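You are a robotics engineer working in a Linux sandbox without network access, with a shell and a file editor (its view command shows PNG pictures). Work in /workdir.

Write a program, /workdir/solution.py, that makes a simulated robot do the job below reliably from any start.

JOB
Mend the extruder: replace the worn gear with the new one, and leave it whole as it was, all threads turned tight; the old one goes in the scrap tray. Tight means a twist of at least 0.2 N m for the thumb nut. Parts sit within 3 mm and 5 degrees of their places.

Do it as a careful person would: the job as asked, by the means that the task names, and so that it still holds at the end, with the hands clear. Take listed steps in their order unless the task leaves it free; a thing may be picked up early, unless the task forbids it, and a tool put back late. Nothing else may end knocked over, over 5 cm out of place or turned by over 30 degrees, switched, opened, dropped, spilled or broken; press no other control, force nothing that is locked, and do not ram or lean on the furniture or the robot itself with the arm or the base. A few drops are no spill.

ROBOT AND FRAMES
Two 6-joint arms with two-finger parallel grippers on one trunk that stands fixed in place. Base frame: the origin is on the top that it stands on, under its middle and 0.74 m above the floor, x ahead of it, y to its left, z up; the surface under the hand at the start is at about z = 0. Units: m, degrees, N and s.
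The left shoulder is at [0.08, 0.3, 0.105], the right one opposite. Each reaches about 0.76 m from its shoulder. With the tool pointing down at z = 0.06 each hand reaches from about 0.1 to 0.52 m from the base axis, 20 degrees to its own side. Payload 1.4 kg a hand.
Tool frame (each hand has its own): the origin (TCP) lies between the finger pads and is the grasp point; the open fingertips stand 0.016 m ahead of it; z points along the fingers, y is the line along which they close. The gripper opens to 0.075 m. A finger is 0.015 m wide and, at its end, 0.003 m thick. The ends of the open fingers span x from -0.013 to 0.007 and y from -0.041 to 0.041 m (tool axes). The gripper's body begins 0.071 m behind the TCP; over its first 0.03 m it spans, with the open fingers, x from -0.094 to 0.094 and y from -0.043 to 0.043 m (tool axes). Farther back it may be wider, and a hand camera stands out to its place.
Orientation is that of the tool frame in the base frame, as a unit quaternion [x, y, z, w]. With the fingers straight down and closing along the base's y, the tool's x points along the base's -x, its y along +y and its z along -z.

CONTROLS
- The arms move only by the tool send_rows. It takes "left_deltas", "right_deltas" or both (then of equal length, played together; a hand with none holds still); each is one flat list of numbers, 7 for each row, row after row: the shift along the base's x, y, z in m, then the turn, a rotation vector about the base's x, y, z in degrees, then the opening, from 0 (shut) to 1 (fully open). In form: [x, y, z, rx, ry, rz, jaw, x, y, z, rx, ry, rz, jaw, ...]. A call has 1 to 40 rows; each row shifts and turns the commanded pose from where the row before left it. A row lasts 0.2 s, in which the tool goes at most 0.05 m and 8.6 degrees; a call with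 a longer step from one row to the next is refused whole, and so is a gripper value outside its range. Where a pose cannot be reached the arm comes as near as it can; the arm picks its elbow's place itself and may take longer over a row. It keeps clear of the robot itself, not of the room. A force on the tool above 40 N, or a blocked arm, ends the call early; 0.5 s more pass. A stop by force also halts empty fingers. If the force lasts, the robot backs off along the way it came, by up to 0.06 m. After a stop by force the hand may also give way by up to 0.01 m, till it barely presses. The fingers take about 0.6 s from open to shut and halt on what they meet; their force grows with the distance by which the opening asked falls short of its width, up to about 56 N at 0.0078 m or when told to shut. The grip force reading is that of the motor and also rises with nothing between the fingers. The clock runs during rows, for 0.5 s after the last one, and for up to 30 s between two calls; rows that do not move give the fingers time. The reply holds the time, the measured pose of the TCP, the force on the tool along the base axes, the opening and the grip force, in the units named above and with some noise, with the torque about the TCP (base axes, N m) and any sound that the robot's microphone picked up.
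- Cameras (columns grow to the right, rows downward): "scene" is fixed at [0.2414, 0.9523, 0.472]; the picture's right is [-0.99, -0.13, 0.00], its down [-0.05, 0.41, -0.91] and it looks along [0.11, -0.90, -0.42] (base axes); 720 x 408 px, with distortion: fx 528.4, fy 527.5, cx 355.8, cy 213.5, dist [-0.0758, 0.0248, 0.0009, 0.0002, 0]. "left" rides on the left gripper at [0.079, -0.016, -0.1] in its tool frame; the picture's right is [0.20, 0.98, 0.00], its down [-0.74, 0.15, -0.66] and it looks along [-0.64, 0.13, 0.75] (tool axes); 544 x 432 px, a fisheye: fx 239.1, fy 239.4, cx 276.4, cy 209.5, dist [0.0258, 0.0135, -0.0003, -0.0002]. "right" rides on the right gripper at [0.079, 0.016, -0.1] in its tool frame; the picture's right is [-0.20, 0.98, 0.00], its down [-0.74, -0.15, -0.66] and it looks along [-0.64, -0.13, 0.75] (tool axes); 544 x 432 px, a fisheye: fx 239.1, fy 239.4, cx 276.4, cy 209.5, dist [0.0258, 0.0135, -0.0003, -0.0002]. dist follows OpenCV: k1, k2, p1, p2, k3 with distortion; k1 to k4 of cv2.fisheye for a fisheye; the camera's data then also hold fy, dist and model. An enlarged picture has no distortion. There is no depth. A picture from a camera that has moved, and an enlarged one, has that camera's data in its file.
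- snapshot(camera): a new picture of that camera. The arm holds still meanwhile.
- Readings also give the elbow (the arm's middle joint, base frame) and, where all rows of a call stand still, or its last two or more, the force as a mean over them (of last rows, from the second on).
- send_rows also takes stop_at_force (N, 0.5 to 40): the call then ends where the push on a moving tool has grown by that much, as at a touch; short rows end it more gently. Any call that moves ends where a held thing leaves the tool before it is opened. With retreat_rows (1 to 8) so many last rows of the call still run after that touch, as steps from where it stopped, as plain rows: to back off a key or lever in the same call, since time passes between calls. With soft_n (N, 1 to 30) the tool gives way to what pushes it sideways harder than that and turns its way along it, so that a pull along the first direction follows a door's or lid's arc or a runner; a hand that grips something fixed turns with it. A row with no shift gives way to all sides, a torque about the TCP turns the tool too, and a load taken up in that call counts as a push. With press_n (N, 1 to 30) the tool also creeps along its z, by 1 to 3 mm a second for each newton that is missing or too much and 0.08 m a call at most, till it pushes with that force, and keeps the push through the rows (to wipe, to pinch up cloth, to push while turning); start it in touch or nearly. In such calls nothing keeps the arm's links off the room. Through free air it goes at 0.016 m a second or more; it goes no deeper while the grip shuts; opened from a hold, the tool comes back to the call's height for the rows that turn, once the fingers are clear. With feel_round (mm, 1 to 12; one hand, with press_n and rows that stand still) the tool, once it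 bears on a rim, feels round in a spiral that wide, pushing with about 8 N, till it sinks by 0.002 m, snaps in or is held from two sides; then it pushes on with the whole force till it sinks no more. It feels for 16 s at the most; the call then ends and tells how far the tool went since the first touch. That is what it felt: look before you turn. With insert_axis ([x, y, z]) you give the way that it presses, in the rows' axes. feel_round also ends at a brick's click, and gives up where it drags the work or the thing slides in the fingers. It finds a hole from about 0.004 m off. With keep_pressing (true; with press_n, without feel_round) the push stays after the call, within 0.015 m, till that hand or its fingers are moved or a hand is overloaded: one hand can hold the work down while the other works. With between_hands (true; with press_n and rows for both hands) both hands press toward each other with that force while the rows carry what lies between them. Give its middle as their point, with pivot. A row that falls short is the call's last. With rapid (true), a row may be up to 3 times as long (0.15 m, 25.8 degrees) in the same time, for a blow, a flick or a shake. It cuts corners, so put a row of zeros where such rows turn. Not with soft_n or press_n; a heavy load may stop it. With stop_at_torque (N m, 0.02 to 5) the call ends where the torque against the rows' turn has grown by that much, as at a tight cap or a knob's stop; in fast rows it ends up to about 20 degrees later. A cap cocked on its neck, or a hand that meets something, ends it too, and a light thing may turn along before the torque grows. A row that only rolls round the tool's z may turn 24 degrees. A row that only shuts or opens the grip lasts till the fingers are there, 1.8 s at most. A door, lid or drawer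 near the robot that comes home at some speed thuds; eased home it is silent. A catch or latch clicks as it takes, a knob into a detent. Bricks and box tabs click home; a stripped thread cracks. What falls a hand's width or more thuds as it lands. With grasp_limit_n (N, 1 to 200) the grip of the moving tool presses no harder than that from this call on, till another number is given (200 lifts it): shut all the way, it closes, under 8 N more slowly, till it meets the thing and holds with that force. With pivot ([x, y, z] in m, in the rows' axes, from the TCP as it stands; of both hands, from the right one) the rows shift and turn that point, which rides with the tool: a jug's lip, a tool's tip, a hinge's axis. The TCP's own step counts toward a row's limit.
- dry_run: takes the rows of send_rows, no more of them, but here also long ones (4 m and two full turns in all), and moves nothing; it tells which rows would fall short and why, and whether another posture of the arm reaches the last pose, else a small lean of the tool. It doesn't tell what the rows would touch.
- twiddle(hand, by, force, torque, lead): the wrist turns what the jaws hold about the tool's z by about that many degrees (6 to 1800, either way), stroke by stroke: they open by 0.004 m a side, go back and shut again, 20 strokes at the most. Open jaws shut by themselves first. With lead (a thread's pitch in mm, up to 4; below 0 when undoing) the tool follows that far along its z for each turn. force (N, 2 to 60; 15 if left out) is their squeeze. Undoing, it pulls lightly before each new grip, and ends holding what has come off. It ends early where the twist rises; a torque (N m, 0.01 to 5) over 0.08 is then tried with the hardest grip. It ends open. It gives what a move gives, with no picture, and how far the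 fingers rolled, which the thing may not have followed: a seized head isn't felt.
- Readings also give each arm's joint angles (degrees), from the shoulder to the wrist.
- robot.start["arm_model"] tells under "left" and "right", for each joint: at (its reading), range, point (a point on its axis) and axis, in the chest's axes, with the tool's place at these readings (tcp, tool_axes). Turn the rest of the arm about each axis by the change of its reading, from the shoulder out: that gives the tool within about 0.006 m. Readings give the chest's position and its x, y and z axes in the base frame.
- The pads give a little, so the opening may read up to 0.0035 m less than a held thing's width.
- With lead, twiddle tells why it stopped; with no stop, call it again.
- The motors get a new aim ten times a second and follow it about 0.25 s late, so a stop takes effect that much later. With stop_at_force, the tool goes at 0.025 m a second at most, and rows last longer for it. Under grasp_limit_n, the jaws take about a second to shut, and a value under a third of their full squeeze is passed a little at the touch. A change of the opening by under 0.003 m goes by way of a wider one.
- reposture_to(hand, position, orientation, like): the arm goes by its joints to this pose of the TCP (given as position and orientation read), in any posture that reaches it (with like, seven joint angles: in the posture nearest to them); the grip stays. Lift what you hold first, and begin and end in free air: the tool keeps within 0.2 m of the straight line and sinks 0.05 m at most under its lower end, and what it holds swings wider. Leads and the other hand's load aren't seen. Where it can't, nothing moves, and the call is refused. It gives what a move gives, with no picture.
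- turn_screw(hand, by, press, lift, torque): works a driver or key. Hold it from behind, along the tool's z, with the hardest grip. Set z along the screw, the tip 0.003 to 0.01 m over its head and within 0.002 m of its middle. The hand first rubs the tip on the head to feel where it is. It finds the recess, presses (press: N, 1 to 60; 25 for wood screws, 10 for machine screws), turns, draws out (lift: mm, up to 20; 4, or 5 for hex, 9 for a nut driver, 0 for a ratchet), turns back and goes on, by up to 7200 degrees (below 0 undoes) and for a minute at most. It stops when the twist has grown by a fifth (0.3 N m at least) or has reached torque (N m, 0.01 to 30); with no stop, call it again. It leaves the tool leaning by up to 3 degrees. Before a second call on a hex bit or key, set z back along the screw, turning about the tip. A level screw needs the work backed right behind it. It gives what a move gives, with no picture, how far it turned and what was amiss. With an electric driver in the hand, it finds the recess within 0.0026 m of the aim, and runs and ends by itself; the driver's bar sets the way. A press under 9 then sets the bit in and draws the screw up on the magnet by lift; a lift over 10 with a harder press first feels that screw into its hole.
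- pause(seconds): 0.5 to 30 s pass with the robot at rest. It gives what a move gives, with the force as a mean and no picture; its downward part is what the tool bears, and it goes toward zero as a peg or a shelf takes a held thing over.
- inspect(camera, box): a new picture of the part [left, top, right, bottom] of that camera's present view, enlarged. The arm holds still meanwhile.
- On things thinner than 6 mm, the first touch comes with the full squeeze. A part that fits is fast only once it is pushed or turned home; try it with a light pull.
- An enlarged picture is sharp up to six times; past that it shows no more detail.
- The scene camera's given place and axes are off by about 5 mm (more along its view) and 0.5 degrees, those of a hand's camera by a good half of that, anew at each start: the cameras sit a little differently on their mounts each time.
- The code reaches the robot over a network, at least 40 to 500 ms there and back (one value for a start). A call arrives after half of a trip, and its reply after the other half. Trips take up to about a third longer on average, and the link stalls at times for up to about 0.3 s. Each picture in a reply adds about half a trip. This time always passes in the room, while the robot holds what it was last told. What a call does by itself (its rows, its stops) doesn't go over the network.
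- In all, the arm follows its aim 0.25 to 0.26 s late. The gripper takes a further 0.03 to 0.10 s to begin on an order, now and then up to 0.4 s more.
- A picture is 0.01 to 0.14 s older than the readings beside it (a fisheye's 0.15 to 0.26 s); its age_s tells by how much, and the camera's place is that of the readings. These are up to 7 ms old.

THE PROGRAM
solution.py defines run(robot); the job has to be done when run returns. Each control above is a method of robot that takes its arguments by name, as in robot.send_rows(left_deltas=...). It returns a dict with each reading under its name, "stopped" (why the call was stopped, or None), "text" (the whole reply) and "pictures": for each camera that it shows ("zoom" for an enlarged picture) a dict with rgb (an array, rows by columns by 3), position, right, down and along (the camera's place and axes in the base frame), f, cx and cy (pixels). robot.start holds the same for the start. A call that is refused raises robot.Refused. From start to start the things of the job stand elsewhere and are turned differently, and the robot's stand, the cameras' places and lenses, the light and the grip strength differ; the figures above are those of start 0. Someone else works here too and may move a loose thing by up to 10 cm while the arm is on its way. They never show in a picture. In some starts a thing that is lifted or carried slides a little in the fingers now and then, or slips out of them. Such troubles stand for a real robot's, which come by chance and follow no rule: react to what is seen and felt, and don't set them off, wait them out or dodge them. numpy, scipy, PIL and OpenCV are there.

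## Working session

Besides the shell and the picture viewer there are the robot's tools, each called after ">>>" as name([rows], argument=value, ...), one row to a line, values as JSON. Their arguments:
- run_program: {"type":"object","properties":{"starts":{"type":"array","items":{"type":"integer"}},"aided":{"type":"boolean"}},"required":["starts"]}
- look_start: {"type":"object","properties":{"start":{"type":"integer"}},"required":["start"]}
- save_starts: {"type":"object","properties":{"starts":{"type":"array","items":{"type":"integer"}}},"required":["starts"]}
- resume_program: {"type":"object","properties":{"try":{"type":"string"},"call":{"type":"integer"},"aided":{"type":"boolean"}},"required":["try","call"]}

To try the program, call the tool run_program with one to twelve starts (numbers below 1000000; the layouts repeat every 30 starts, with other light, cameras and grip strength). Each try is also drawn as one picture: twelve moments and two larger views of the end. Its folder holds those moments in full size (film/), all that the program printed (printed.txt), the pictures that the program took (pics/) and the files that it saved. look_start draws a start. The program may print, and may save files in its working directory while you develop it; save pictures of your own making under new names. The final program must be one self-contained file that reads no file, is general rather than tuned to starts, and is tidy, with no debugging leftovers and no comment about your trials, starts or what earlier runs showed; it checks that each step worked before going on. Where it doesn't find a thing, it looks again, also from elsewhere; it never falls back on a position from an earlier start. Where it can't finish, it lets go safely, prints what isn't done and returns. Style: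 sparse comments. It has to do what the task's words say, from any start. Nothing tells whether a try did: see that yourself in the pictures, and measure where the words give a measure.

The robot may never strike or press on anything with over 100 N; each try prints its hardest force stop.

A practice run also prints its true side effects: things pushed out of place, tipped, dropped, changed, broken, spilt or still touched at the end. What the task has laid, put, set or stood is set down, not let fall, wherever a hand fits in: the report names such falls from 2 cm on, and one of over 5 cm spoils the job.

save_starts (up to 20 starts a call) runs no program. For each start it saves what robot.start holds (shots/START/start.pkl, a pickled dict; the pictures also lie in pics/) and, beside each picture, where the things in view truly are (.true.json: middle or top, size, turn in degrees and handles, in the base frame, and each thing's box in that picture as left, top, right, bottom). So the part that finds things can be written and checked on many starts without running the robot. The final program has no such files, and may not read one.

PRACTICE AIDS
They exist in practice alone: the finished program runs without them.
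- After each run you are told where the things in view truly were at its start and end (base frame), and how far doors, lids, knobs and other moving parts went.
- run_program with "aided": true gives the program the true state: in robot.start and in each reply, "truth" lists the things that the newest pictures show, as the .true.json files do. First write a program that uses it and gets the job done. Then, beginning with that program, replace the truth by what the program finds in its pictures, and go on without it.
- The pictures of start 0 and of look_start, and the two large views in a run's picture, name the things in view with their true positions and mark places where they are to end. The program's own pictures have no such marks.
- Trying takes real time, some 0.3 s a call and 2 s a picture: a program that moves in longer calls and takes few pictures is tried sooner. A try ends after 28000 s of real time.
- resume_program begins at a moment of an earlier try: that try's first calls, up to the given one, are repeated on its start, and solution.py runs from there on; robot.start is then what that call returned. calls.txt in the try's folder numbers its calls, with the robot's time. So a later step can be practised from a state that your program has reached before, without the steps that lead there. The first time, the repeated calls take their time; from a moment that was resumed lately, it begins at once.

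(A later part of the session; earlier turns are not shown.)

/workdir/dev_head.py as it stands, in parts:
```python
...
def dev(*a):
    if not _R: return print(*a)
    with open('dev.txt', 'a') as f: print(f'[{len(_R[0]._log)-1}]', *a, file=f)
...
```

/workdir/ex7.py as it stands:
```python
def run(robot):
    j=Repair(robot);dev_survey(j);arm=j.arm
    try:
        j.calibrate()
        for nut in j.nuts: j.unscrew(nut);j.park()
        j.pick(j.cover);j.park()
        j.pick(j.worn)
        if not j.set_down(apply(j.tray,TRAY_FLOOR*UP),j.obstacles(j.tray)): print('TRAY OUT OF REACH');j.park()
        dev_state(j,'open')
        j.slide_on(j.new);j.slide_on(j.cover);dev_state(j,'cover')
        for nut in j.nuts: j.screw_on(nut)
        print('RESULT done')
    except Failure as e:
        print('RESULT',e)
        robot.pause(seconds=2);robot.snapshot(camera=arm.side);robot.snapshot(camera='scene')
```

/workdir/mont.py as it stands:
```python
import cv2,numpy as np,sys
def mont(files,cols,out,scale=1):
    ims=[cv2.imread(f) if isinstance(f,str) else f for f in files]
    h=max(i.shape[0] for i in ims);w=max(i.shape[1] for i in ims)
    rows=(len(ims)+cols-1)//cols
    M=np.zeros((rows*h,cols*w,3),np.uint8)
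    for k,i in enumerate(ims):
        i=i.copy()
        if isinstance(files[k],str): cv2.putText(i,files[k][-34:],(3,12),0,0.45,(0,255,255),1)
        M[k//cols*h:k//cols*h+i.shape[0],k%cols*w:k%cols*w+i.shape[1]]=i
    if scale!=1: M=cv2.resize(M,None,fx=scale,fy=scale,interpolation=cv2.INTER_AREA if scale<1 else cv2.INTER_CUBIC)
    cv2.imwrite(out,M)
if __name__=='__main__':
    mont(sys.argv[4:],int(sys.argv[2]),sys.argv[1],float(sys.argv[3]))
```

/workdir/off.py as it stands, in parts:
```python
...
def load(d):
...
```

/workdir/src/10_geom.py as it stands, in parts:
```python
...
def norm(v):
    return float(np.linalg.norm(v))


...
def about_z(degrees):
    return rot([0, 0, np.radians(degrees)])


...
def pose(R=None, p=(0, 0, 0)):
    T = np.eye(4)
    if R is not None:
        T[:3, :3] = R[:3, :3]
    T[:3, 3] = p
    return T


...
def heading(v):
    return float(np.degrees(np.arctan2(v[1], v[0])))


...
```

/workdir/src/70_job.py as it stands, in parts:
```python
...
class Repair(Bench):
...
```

```bash
cd /workdir
for s in 0 4 10; do echo == $s; tail -n 9 runs/012_start$s/dev.txt | sed 's/ sd \[.*//' | cut -c1-150; done; echo; cat > st.py <<'EOF'
import sys,re,glob,numpy as np
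for d in sorted(glob.glob(f'runs/{sys.argv[1]}_*'),key=lambda d:int(d.split('start')[1])):
    t=open(d+'/dev.txt').read()
    q=lambda p:np.array([float(x) for x in re.findall(p,t)] or [np.nan])
    lk,h,m=q(r'\] look (\S+)'),q(r'held \D+ (0\.\d+|1\.00) '),q(r'measure \D+ (\S+) \d+ tone')
    print(d[5:],f'look {lk.min():.2f}/{np.median(lk):.2f} held {h.min():.2f}/{np.median(h):.2f} meas {m.min():.2f}/{np.median(m):.2f}','poor',t.count('poor look'),'wig',t.count('wiggled'),'stops',t.count('stopped:'),'thread',np.round(q(r'thread starts (\S+)')*1000,1),'|',open(d+'/printed.txt').read().strip().split('\n')[-1][:70])
EOF
python3 st.py 012; grep -A45 "thread starts" runs/012_start7/dev.txt | head -36 | cut -c1-170
```

```text
== 0
[91] pull [ 2.7 -0.7 -7.4] [0.10 0.37 0.85 0.37 0.27 -0.04]
[95] 6.0 0.0254 [2.7 1.5 1.5] [-0.04 -0.09 -0.06] [-0.12 0.23 -0.20 0.05 0.38 -0.64]
[96] pull [ 0.8 -0.7 -8.7] [0.24 0.44 0.78 0.04 0.03 0.23]
[100] 6.6 0.0257 [4.3 0.1 1. ] [-0.07  0.02 -0.06] [-0.12 0.34 -0.75 -0.31 0.28 -0.55]
[101] pull [ 0.5  1.2 -1.5] [0.33 -0.14 5.00 -0.05 -0.09 0.05]
[103] held thumb nut by the gear 0.80 81 [-0.18 0.40 -0.39 0.41 0.77 -0.00]
[103]   truth thumb nut by the gear est-true [-0.9  0.1 -0.4] tilt 0.9 1
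[103] travel 2 25 0.022 of 0.009
[104] stopped: stopped in row 30 (left hand): the held thing left the tool; the commanded pose is now the measured one
== 4
[185] measure cover 1.00 226 tone 0.95 [0.33 -0.83 -0.21 0.23 -0.12 0.15]
[185] learn [-0.00 -0.00 -0.21 -0.22 -0.14 -0.00] -> [0.01 0.06 -0.06 -0.17 -0.13 -0.00]
[185]   truth cover est-true [-1.   2.1  0.1] tilt 0.2 0
[186] steer [0.44 1.11 0.04 0.07 -0.08 0.06] [ 0.  -0.3 -0.2]
[188] gripped 0.0434 [-0.56 -0.90 -0.26 0.25 -0.09 -0.01] [ 1.1 -1.1  0.1]
[190] held cover 1.00 182 [0.03 0.67 0.02 -0.29 0.04 -0.22]
[190]   truth cover est-true [-1.1  2.2  0.5] tilt 0.3 0
[190] travel 2 24 0.012 of 0.011
[191] stopped: stopped in row 8 (left hand): the held thing left the tool; the commanded pose is now the measured one
== 10
[214] lower 0.0 [-0.40 0.39 0.74 0.18 0.18 0.09] [4.3 0.9 4.1]
[215] lower -2.0 [-0.41 -0.20 2.29 0.25 0.05 -0.15] [4.1 1.2 7.9]
[216] lower -4.0 [-0.84 0.34 4.14 0.48 -0.17 -0.05] [ 5.1  0.8 12.4]
[220] poor look 0.7247191011235955 129
[220] look 0.74 126
[220] learn [0.02 -0.38 -3.79 0.71 0.36 0.06] -> [0.18 0.15 -2.15 0.57 0.29 0.04]
[221] measure cover 0.87 188 tone 0.91 [0.52 0.10 2.34 -0.29 0.56 -0.16]
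[221]   truth cover est-true [-0.3  0.5  2.5] tilt 0.4 0
[221] seated [-0.29 0.55 2.47 0.19 0.39 -0.22]

012_start0 look 0.83/0.88 held 0.80/0.81 meas 0.82/0.82 poor 0 wig 0 stops 1 thread [nan] | RESULT the arm was stopped (stopped in row 30 (left hand): the held th
012_start1 look 0.87/0.94 held 0.78/0.96 meas 0.08/0.90 poor 0 wig 0 stops 0 thread [nan] | RESULT the thumb nut by the idler is not where it was
012_start2 look 0.75/0.87 held 0.75/0.85 meas 0.75/0.85 poor 1 wig 0 stops 2 thread [6.  6.1] | RESULT done
012_start4 look 0.83/0.90 held 0.79/0.92 meas 0.80/0.90 poor 0 wig 0 stops 1 thread [nan] | RESULT the arm was stopped (stopped in row 8 (left hand): the held thi
012_start7 look 0.87/0.94 held 0.80/0.93 meas 0.83/0.91 poor 0 wig 0 stops 2 thread [6.1 5.6] | RESULT done
012_start8 look 0.80/0.89 held 0.84/0.92 meas 0.84/0.90 poor 0 wig 0 stops 2 thread [5.5 5.5] | RESULT done
012_start10 look 0.74/0.84 held 0.75/0.89 meas 0.78/0.88 poor 2 wig 0 stops 0 thread [nan] | RESULT the cover does not sit right
012_start11 look 0.84/0.92 held 0.81/0.92 meas 0.83/0.88 poor 0 wig 0 stops 2 thread [6.1 5.8] | RESULT done
012_start14 look 0.84/0.91 held 0.76/0.93 meas 0.76/0.88 poor 0 wig 0 stops 2 thread [6.  5.9] | RESULT done
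012_start19 look 0.86/0.89 held 0.84/0.91 meas 0.08/0.87 poor 0 wig 0 stops 0 thread [nan] | RESULT the new gear is not where it was
012_start21 look 0.69/0.89 held 0.71/0.87 meas 0.79/0.89 poor 2 wig 0 stops 2 thread [6.3 5.5] | RESULT done
012_start28 look 0.83/0.88 held 0.72/0.90 meas 0.11/0.89 poor 0 wig 0 stops 0 thread [nan] | RESULT the cover is not where it was
[233] thread starts 0.006106688952260755
[238] 5.4 0.026 [ 2.6 -2.1  1.6] [0.03 0.07 0.05] [0.07 0.60 -1.20 0.54 -0.20 0.41] 0.056452649856148056
[241] 4.8 0.026 [ 2.2 -2.5  1.7] [0.14 0.06 0.03] [0.02 0.83 -1.40 0.54 0.16 0.54] 0.05612787108152597
[244] 4.1 0.026 [ 0.7 -2.   1. ] [-0.08  0.03  0.09] [0.83 1.16 -1.31 0.63 0.15 0.68] 0.09721605028412586
[247] 3.5 0.0258 [ 0.6 -3.6  2.5] [-0.03 -0.19 -0.01] [-0.23 0.96 -0.80 0.48 0.46 0.30] 0.018214244124200325
[250] 2.8 0.0256 [-0.4 -2.7  1.2] [-0.06 -0.24  0.05] [0.32 1.18 -0.81 0.54 0.25 0.30] 0.04825335081816713
[253] 2.1 0.0255 [-3.8  2.  -0.4] [-0.18 -0.28 -0.05] [0.58 1.02 -0.58 0.75 -0.24 0.42] 0.006965110269331158
[256] 1.5 0.0253 [-0.3 -0.2 -0.4] [-0.23 -0.16  0.06] [-0.41 0.16 -1.18 0.49 0.36 0.89] 0.09851415340671216
[259] 0.8 0.0255 [ 2.1 -2.6  2.1] [-0.08 -0.03  0.03] [0.38 1.18 -0.32 0.61 0.03 0.12] 0.024259697171066033
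[262] stopped: stopped in row 6 (left hand): the torque grew by the amount asked; the commanded pose is now the measured one
[262] 0.2 0.0256 [ 3.1 -1.   1.6] [-0.06 -0.01 -0.19] [-1.16 -0.32 0.77 -1.43 0.46 -170.92] 1.0
[265] tighten 230.0 0.0256 [ 1.  -1.3 -0.4] [0.14 0.27 0.41] 3.58 0.43
[266] tighten 225.0 0.0256 [ 2.6 -2.1 -0.7] [0.12 0.35 0.37] 3.60 0.41
[269] look 0.95 321
[269] learn [0.17 -0.10 -0.13 0.03 -0.10 -0.01] -> [0.03 -0.01 -0.04 0.03 -0.06 -0.00] sd [0.14 0.12 0.20 0.12 0.12 0.11]
[270] measure thumb nut by the idler 0.88 136 tone 0.99 [-0.24 0.05 -0.14 -0.70 0.08 0.00]
[270]   truth thumb nut by the idler est-true [ 0.5 -0.2 -0.1] tilt 0.7 0
[270] seated [-0.24 0.05 -0.14 -0.70 0.08 0.00]
[270] strokes 0 18
[271] travel 2 15 0.005 of 0.005
[273] measure thumb nut by the gear 0.83 129 tone 0.94 [1.81 0.58 -0.49 -0.30 0.20 0.00]
[273] learn [0.00 -0.00 -0.49 -0.23 0.27 0.00] -> [0.04 0.08 -0.19 -0.17 0.25 0.00] sd [50.00 50.00 0.36 0.60 0.56 53.85]
[273]   truth thumb nut by the gear est-true [ 1.6 -0.1  0.1] tilt 0.3 0
[274] steer [-0.66 -0.90 0.30 -0.31 -0.12 0.35] [-1.  -0.4  1.3]
[276] gripped 0.0256 [0.28 -0.35 -0.65 -0.01 -0.21 0.25] [ 0.9 -1.1  0.8]
[278] held thumb nut by the gear 0.92 91 [0.90 -0.29 0.13 -0.00 0.17 0.00]
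[278]   truth thumb nut by the gear est-true [1.6 0.2 0.3] tilt 0.3 0
[278] travel 2 23 0.012 of 0.011
[280] look 0.94 444
[280] learn [0.53 1.10 0.44 -0.06 -0.14 -0.10] -> [0.05 0.05 0.07 -0.06 -0.05 -0.04] sd [0.15 0.13 0.15 0.12 0.14 0.12]
[281] held thumb nut by the gear 0.81 80 [0.03 0.02 -0.04 0.07 -0.05 0.00]
[281]   truth thumb nut by the gear est-true [ 0.1 -0.4  0.3] tilt 0.2 1
[282] steer [-0.35 -0.36 -0.97 0.00 -0.09 0.11] [ 3.1 -0.1 -0.1]
[283] steer [0.20 0.04 1.36 -0.05 0.10 0.17] [-2.3  0.1  0.2]
[284] look 0.95 429
[284] learn [-0.23 -0.10 0.07 -0.08 -0.10 0.04] -> [-0.02 -0.02 0.03 -0.05 -0.07 0.03] sd [0.15 0.13 0.16 0.12 0.14 0.12]
```

```bash
cd /workdir && cat > t11.py <<'EOF'
import pickle
for s,key in((0,'nut'),(4,'cover')):
    l=pickle.load(open(f'runs/012_start{s}/log.pkl','rb'))
    for n,kw,o in l[-5:]:
        print(n,o.get('t'),o.get('left_position'),o.get('left_grip_width'),o.get('left_finger_force'),[(t['centre'],t['tilt']) for t in o.get('truth',[]) if key in t['name']])
        if o.get('stopped'): print(o['text'], list(o.keys()))
for s,key in((1,'nut'),(19,'new'),(28,'cover')):
    l=pickle.load(open(f'runs/012_start{s}/log.pkl','rb'));last=None
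    for i,(n,kw,o) in enumerate(l):
        c=[t['centre'] for t in o.get('truth',[]) if key in t['name'] and t['centre'][2]<.012]
        if c and c!=last and i>len(l)-60: print(s,i,len(l),n,c)
        last=c or last
EOF
python3 t11.py; python3 mont.py v/a.jpg 3 1.0 runs/012_start10/f*_220_look.jpg runs/012_start10/f*_221_part.jpg $(ls runs/012_start0/pics/*_left.png | tail -1) $(ls runs/012_start4/pics/*_left.png | tail -1) $(ls runs/012_start1/pics/*_left.png | tail -1)
```

```text
inspect None None None None [([0.347, 0.205, 0.101], 1), ([0.279, 0.277, 0.008], 0)]
send_rows 308.0 [0.2405, 0.1098, 0.1365] 0.0 0.1 [([0.25, 0.11, 0.008], 0), ([0.279, 0.277, 0.008], 0)]
t: 308.0
left_position: [0.2405, 0.1098, 0.1365]
left_orientation: [0.193, 0.981, 0.015, -0.029]
left_contact_force: [4.0, -4.3, 2.1]
left_moment: [-0.05, -0.02, -0.02]
left_grip_width: 0.0
left_finger_force: 0.1
left_joint angles: [42.9, 10.1, 0.0, 91.7, 81.9, 89.7, 20.7]
left_elbow: [0.109, 0.2549, 0.365]
right_position: [0.3064, -0.2981, 0.1309]
right_orientation: [0.005, 1.0, 0.001, -0.001]
right_contact_force: [0.2, 0.1, 0.2]
right_moment: [-0.01, -0.01, -0.01]
right_grip_width: 0.0751
right_finger_force: 0.2
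right_joint angles: [0.2, 4.1, 0.0, 99.1, 76.9, 89.9, 0.9]
right_elbow: [0.099, -0.2998, 0.3679]
left joints allow a turn about the tool's z of: [150.0, -100.0]
chest position: [-0.0, -0.0, 0.1051]
chest axes: [[1.0, 0.0, 0.0], [0.0, 1.0, 0.0], [0.0, 0.0, 1.0]]
heard: thud
stopped in row 30 (left hand): the held thing left the tool; the commanded pose is now the measured one ['stopped', 'text', 't', 'left_position', 'left_orientation', 'left_contact_force', 'left_moment', 'left_grip_width', 'left_finger_force', 'left_joint angles', 'left_elbow', 'right_position', 'right_orientation', 'right_contact_force', 'right_moment', 'right_grip_width', 'right_finger_force', 'right_joint angles', 'right_elbow', "left joints allow a turn about the tool's z of", 'chest position', 'chest axes', 'heard', 'stopped in row 30 (left hand)', 'truth', 'pictures']
pause 310.7 [0.2405, 0.1098, 0.1364] 0.0 0.1 [([0.25, 0.11, 0.008], 0), ([0.279, 0.277, 0.008], 0)]
snapshot None None None None [([0.25, 0.11, 0.008], 0), ([0.279, 0.277, 0.008], 0)]
snapshot None None None None [([0.25, 0.11, 0.008], 0), ([0.279, 0.277, 0.008], 0)]
inspect None None None None [([0.211, 0.094, 0.034], 0)]
send_rows 495.0 [0.2033, 0.0725, 0.1267] 0.0065 0.1 [([0.233, 0.103, 0.005], 0)]
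t: 495.0
left_position: [0.2033, 0.0725, 0.1267]
left_orientation: [0.516, 0.856, -0.013, 0.045]
left_contact_force: [1.2, -1.9, 0.6]
left_moment: [0.04, 0.0, 0.03]
left_grip_width: 0.0065
left_finger_force: 0.1
left_joint angles: [59.0, 4.0, 0.0, 99.4, 71.3, 91.1, -3.2]
left_elbow: [0.0802, 0.2669, 0.368]
right_position: [0.3981, -0.2979, 0.1308]
right_orientation: [0.0, 1.0, 0.001, 0.0]
right_contact_force: [-0.3, 0.4, -0.1]
right_moment: [0.02, 0.0, -0.01]
right_grip_width: 0.0749
right_finger_force: 0.0
right_joint angles: [0.3, 24.9, 0.0, 72.8, 82.2, 89.9, 0.3]
right_elbow: [0.191, -0.2992, 0.345]
left joints allow a turn about the tool's z of: [120.0, -130.0]
chest position: [0.0003, 0.0001, 0.1049]
chest axes: [[1.0, 0.0, 0.0], [0.0, 1.0, 0.0], [0.0, 0.0, 1.0]]
stopped in row 8 (left hand): the held thing left the tool; the commanded pose is now the measured one ['stopped', 'text', 't', 'left_position', 'left_orientation', 'left_contact_force', 'left_moment', 'left_grip_width', 'left_finger_force', 'left_joint angles', 'left_elbow', 'right_position', 'right_orientation', 'right_contact_force', 'right_moment', 'right_grip_width', 'right_finger_force', 'right_joint angles', 'right_elbow', "left joints allow a turn about the tool's z of", 'chest position', 'chest axes', 'stopped in row 8 (left hand)', 'truth', 'pictures']
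pause 497.8 [0.2031, 0.0726, 0.1266] 0.0 4.3 [([0.233, 0.103, 0.005], 0)]
snapshot None None None None [([0.233, 0.103, 0.005], 0)]
snapshot None None None None [([0.233, 0.103, 0.005], 0)]
1 219 224 send_rows [[0.254, 0.042, 0.008], [0.386, 0.237, 0.008]]
19 155 160 send_rows [[0.218, 0.03, 0.011]]
28 189 194 send_rows [[0.343, 0.402, 0.005]]
```

View /workdir/v/a.jpg

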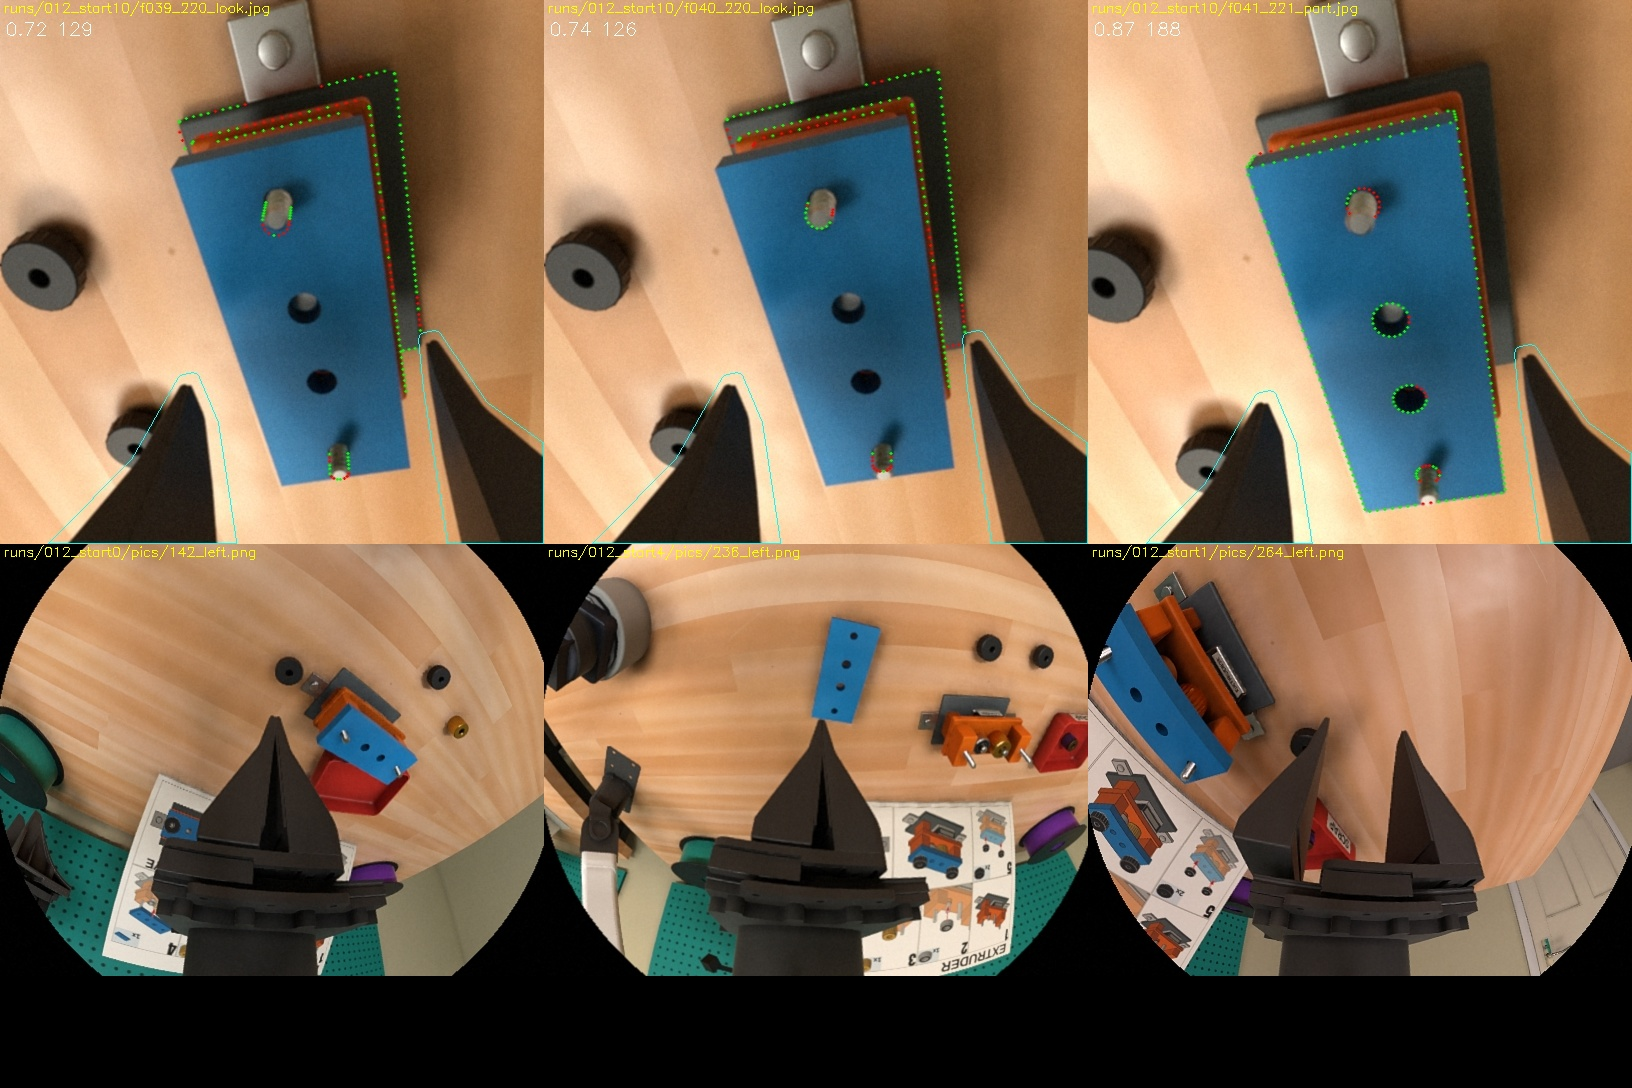

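```bash
cd /workdir && cat > t12.py <<'EOF'
exec(open('off.py').read())
class Rb: pass
for s in range(30):
    r=Rb();r.start=pickle.load(open(f'shots/{s}/start.pkl','rb'))
    T={}
    for f in glob.glob(f'shots/{s}/pics/*.true.json'):
        d=json.load(open(f))
        for t in (d if isinstance(d,list) else d.get('things',[])):
            c=t.get('centre',t.get('middle'))
            if c: T[t['name']]=(np.array(c),t.get('yaw',t.get('turn')),t['size'])
    j=Repair(r);E=T['extruder cover'][0];a=j.arms[int(E[1]<.01)]
    pol=lambda p:f'{norm((p-a.foot)[:2]):.2f}@{heading(p-a.foot):4.0f}'
    others=[(n,np.round(v[0],2).tolist()) for n,v in T.items() if n not in('extruder cover','thumb nut','new gear','worn gear','idler bearing','scrap tray','leaflet') and norm(v[0]-E)<.55]
    print(s,a.side[0],'E',pol(E),'gear',pol(T['new gear'][0]) if 'new gear' in T else None,'tray',pol(T['scrap tray'][0]),'leaf',np.round(T['leaflet'][0][:2],2),'idle',np.round(j.arms[a is j.arms[0]].reading[:2,3],2),'cam',np.round(r.start['pictures']['scene']['position'],2),others)
print(np.degrees(a.limits).T)
EOF
python3 t12.py; python3 mont.py v/a.jpg 4 0.6 $(for s in 0 3 4 5 6 8 9 12 15 18 19 21 23 24 25 27; do echo shots/$s/pics/000_scene.png; done)
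```

```text
0 l E 0.29@ -25 gear 0.30@   5 tray 0.39@ -18 leaf [ 0.58 -0.02] idle [ 0.31 -0.3 ] cam [0.24 0.95 0.47] []
1 l E 0.33@ -28 gear 0.25@ -24 tray 0.47@  -3 leaf [0.58 0.  ] idle [ 0.4 -0.3] cam [-0.3  -0.12  0.74] []
2 l E 0.32@ -46 gear 0.17@ -46 tray 0.41@ -40 leaf [ 0.55 -0.06] idle [ 0.4 -0.3] cam [-0.22  0.06  0.92] []
3 l E 0.33@ -28 gear 0.37@ -11 tray 0.47@  -3 leaf [0.64 0.02] idle [ 0.4 -0.3] cam [-0.26 -0.14  0.71] []
4 l E 0.35@ -21 gear 0.37@ -45 tray 0.51@   1 leaf [ 0.53 -0.03] idle [ 0.4 -0.3] cam [-0.17  0.19  0.85] []
5 l E 0.35@ -21 gear 0.24@ -26 tray 0.51@   1 leaf [ 0.58 -0.04] idle [ 0.4 -0.3] cam [-0.44  0.4   0.5 ] []
6 l E 0.32@ -46 gear 0.30@ -76 tray 0.36@ -25 leaf [ 0.61 -0.1 ] idle [ 0.31 -0.3 ] cam [0.47 1.06 0.9 ] []
7 l E 0.33@ -28 gear 0.41@ -55 tray 0.47@  -3 leaf [ 0.57 -0.06] idle [ 0.4 -0.3] cam [0.05 0.15 0.98] []
8 l E 0.19@   0 gear 0.33@ -30 tray 0.19@  38 leaf [0.58 0.4 ] idle [ 0.4 -0.3] cam [-0.28 -0.52  0.67] []
9 r E 0.37@  14 gear 0.44@  29 tray 0.35@  49 leaf [ 0.62 -0.01] idle [0.4 0.3] cam [-0.24 -0.13  0.78] []
10 r E 0.37@  14 gear 0.20@  27 tray 0.35@  49 leaf [0.53 0.04] idle [0.4 0.3] cam [-0.4  -0.23  0.71] []
11 l E 0.29@ -26 gear 0.31@ -45 tray 0.44@   1 leaf [0.62 0.  ] idle [ 0.31 -0.3 ] cam [-0.69 -0.06  0.86] []
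12 l E 0.32@ -46 gear 0.51@ -75 tray 0.41@ -13 leaf [ 0.52 -0.13] idle [ 0.31 -0.3 ] cam [-0.12 -0.31  0.81] []
13 l E 0.32@ -46 gear 0.25@ -31 tray 0.41@ -13 leaf [ 0.49 -0.16] idle [ 0.3  -0.24] cam [0.18 0.94 0.32] []
14 l E 0.35@ -20 gear 0.26@ -46 tray 0.51@   1 leaf [ 0.58 -0.05] idle [ 0.4 -0.3] cam [-0.5   0.15  0.34] []
15 l E 0.33@ -28 gear 0.36@ -53 tray 0.47@  -3 leaf [ 0.54 -0.04] idle [ 0.4 -0.3] cam [-0.37  0.11  1.14] []
16 r E 0.37@  14 gear 0.26@   4 tray 0.35@  49 leaf [ 0.68 -0.08] idle [0.4 0.3] cam [-0.23  0.28  0.74] []
17 l E 0.32@ -46 gear 0.24@ -66 tray 0.41@ -13 leaf [ 0.56 -0.06] idle [ 0.31 -0.3 ] cam [0.13 0.93 0.38] []
18 l E 0.33@ -28 gear 0.38@ -46 tray 0.47@  -3 leaf [ 0.57 -0.05] idle [ 0.4 -0.3] cam [-0.16 -0.27  0.74] []
19 r E 0.32@  46 gear 0.28@  66 tray 0.43@  41 leaf [0.54 0.14] idle [0.29 0.38] cam [-0.59 -0.03  0.35] []
20 r E 0.32@  46 gear 0.28@  18 tray 0.38@  66 leaf [0.46 0.07] idle [0.4 0.3] cam [ 0.42 -0.89  0.4 ] []
21 r E 0.34@  63 gear 0.44@  34 tray 0.44@  57 leaf [0.39 0.32] idle [0.3  0.24] cam [-0.59  0.18  1.07] []
22 r E 0.32@  46 gear 0.31@  18 tray 0.32@  68 leaf [0.54 0.11] idle [0.29 0.38] cam [ 0.28 -0.31  1.02] []
23 l E 0.33@ -28 gear 0.25@ -57 tray 0.39@ -11 leaf [ 0.52 -0.02] idle [ 0.4 -0.3] cam [-0.6  -0.32  0.85] []
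24 r E 0.37@  14 gear 0.28@  28 tray 0.35@  49 leaf [ 0.62 -0.14] idle [0.4 0.3] cam [-0.82 -0.11  0.49] []
25 l E 0.38@ -41 gear 0.36@ -12 tray 0.58@ -29 leaf [ 0.39 -0.17] idle [ 0.4 -0.3] cam [1.01 0.56 0.59] []
26 r E 0.37@  14 gear 0.27@  30 tray 0.35@  49 leaf [ 0.62 -0.01] idle [0.4 0.3] cam [-0.33  0.02  0.72] []
27 l E 0.37@ -14 gear 0.22@ -17 tray 0.54@   5 leaf [ 0.56 -0.01] idle [ 0.4 -0.3] cam [-0.84 -0.13  0.47] []
28 l E 0.33@ -28 gear 0.31@ -56 tray 0.47@  -3 leaf [ 0.62 -0.03] idle [ 0.4 -0.3] cam [-0.17  0.18  0.86] []
29 r E 0.37@  14 gear 0.44@  -3 tray 0.35@  49 leaf [ 0.68 -0.11] idle [0.4 0.3] cam [-0.42  0.27  1.03] []
[[-148.  -88.    2.  -88.    2. -118.]
 [ 173.  118.  175.   88.  178.  118.]]
```

View /workdir/v/a.jpg

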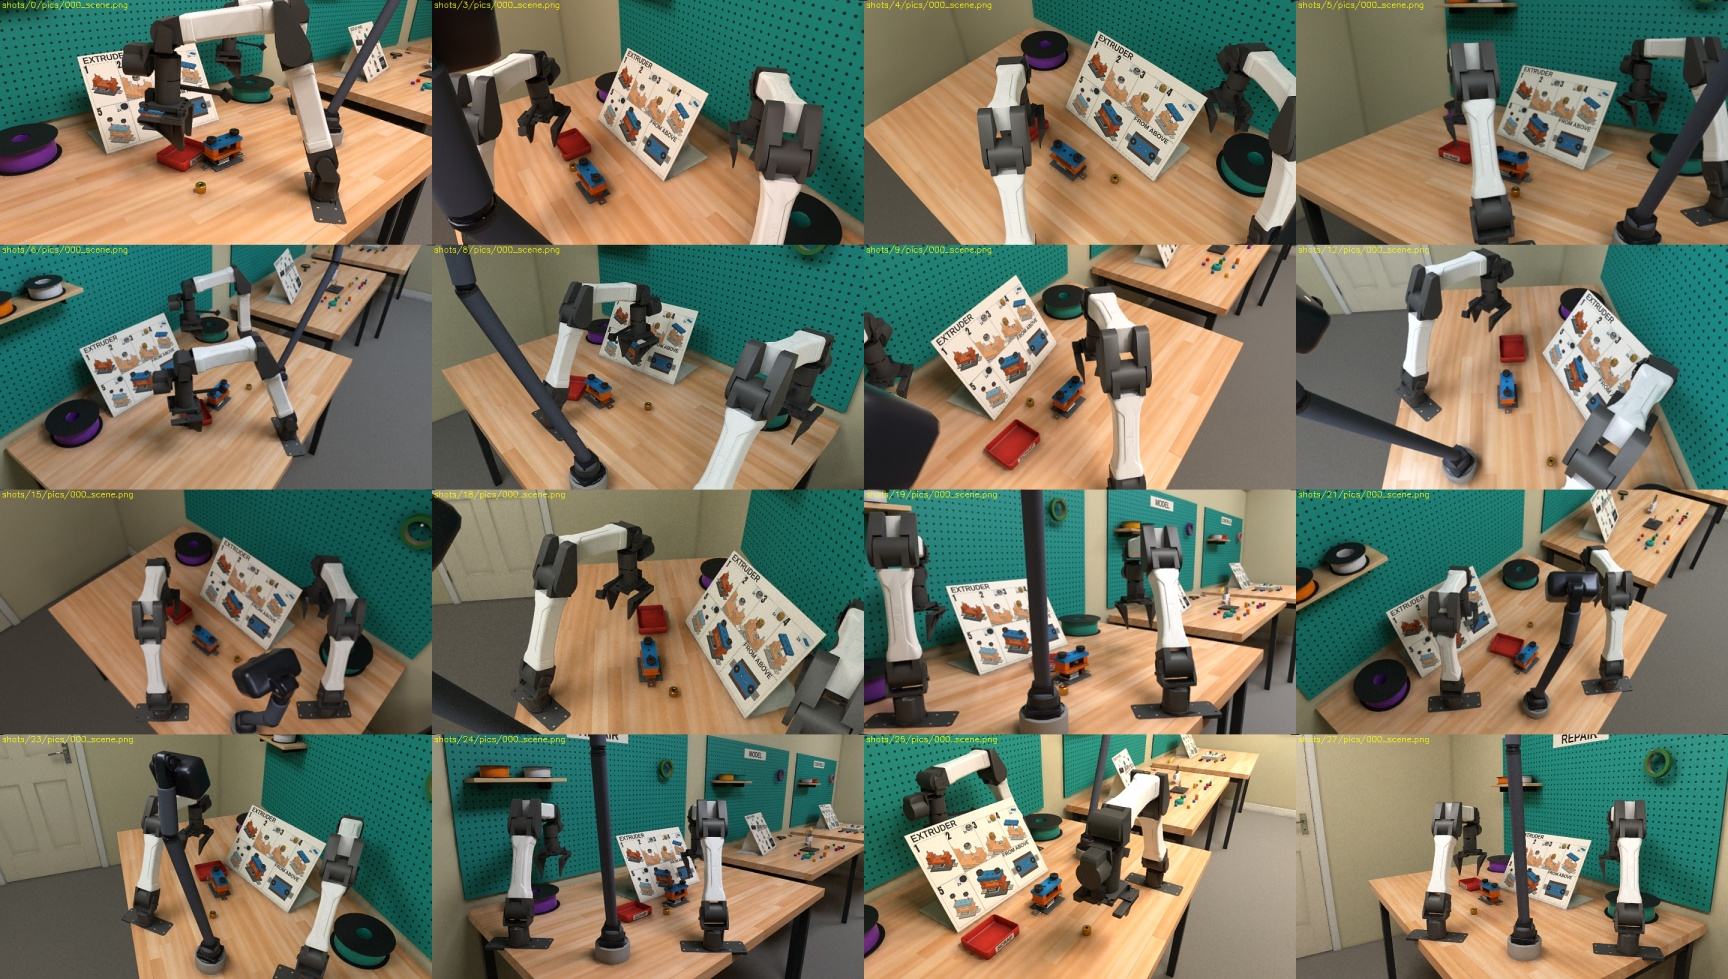

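>>> save_starts(starts=[30,33,34,35,36,38,39,42,44,45,49,50,51,53,54,55,57,65,66,79])

```text
shots/30: start.pkl, pics/000_scene.true.json, pics/000_right.true.json, pics/000_left.true.json
shots/33: start.pkl, pics/000_scene.true.json, pics/000_right.true.json, pics/000_left.true.json
shots/34: start.pkl, pics/000_scene.true.json, pics/000_right.true.json, pics/000_left.true.json
shots/35: start.pkl, pics/000_scene.true.json, pics/000_right.true.json, pics/000_left.true.json
shots/36: start.pkl, pics/000_scene.true.json, pics/000_right.true.json, pics/000_left.true.json
shots/38: start.pkl, pics/000_scene.true.json, pics/000_right.true.json, pics/000_left.true.json
shots/39: start.pkl, pics/000_scene.true.json, pics/000_right.true.json, pics/000_left.true.json
shots/42: start.pkl, pics/000_scene.true.json, pics/000_right.true.json, pics/000_left.true.json
shots/44: start.pkl, pics/000_scene.true.json, pics/000_right.true.json, pics/000_left.true.json
shots/45: start.pkl, pics/000_scene.true.json, pics/000_right.true.json, pics/000_left.true.json
shots/49: start.pkl, pics/000_scene.true.json, pics/000_right.true.json, pics/000_left.true.json
shots/50: start.pkl, pics/000_scene.true.json, pics/000_right.true.json, pics/000_left.true.json
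shots/51: start.pkl, pics/000_scene.true.json, pics/000_right.true.json, pics/000_left.true.json
shots/53: start.pkl, pics/000_scene.true.json, pics/000_right.true.json, pics/000_left.true.json
shots/54: start.pkl, pics/000_scene.true.json, pics/000_right.true.json, pics/000_left.true.json
shots/55: start.pkl, pics/000_scene.true.json, pics/000_right.true.json, pics/000_left.true.json
shots/57: start.pkl, pics/000_scene.true.json, pics/000_right.true.json, pics/000_left.true.json
shots/65: start.pkl, pics/000_scene.true.json, pics/000_right.true.json, pics/000_left.true.json
shots/66: start.pkl, pics/000_scene.true.json, pics/000_right.true.json, pics/000_left.true.json
shots/79: start.pkl, pics/000_scene.true.json, pics/000_right.true.json, pics/000_left.true.json
```

```bash
cd /workdir
cat >> off.py <<'EOF'
class Rb:
    def __init__(s,n):
        s.start=pickle.load(open(f'/workdir/shots/{n}/start.pkl','rb'));s.T={};s.zooms=0
        for f in glob.glob(f'/workdir/shots/{n%30}/pics/*.true.json')+glob.glob(f'/workdir/shots/{n}/pics/*.true.json'):
            d=json.load(open(f))
            for t in (d if isinstance(d,list) else d.get('things',[])):
                c=t.get('centre',t.get('middle'))
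                if c: s.T[t['name']]=pose(about_z(t.get('yaw',t.get('turn'))),c[:2]+[0])
SHOTS=sorted(int(d.split('/')[-1]) for d in glob.glob('/workdir/shots/*'))
EOF
```

```text
(no output)
```

```bash
cd /workdir && ls && wc -l src/*.py
```

```text
__pycache__
an.py
base0.py
build.sh
dev_head.py
devlog.py
ex1.py
ex2.py
ex3.py
ex4.py
ex5.py
ex6.py
ex7.py
items.pkl
lay.py
mont.py
off.py
pics
runs
shape0.py
shots
solution.py
src
st.py
start0
t1.py
t10.py
t11.py
t12.py
t2.py
t3.py
t4.py
t5.py
t6.py
t7.py
t8.py
t9.py
v
views009.pkl
  101 src/10_geom.py
  146 src/20_shapes.py
   70 src/25_parts.py
  205 src/30_vision.py
  202 src/40_arm.py
  173 src/60_bench.py
  279 src/70_job.py
 1176 total
```

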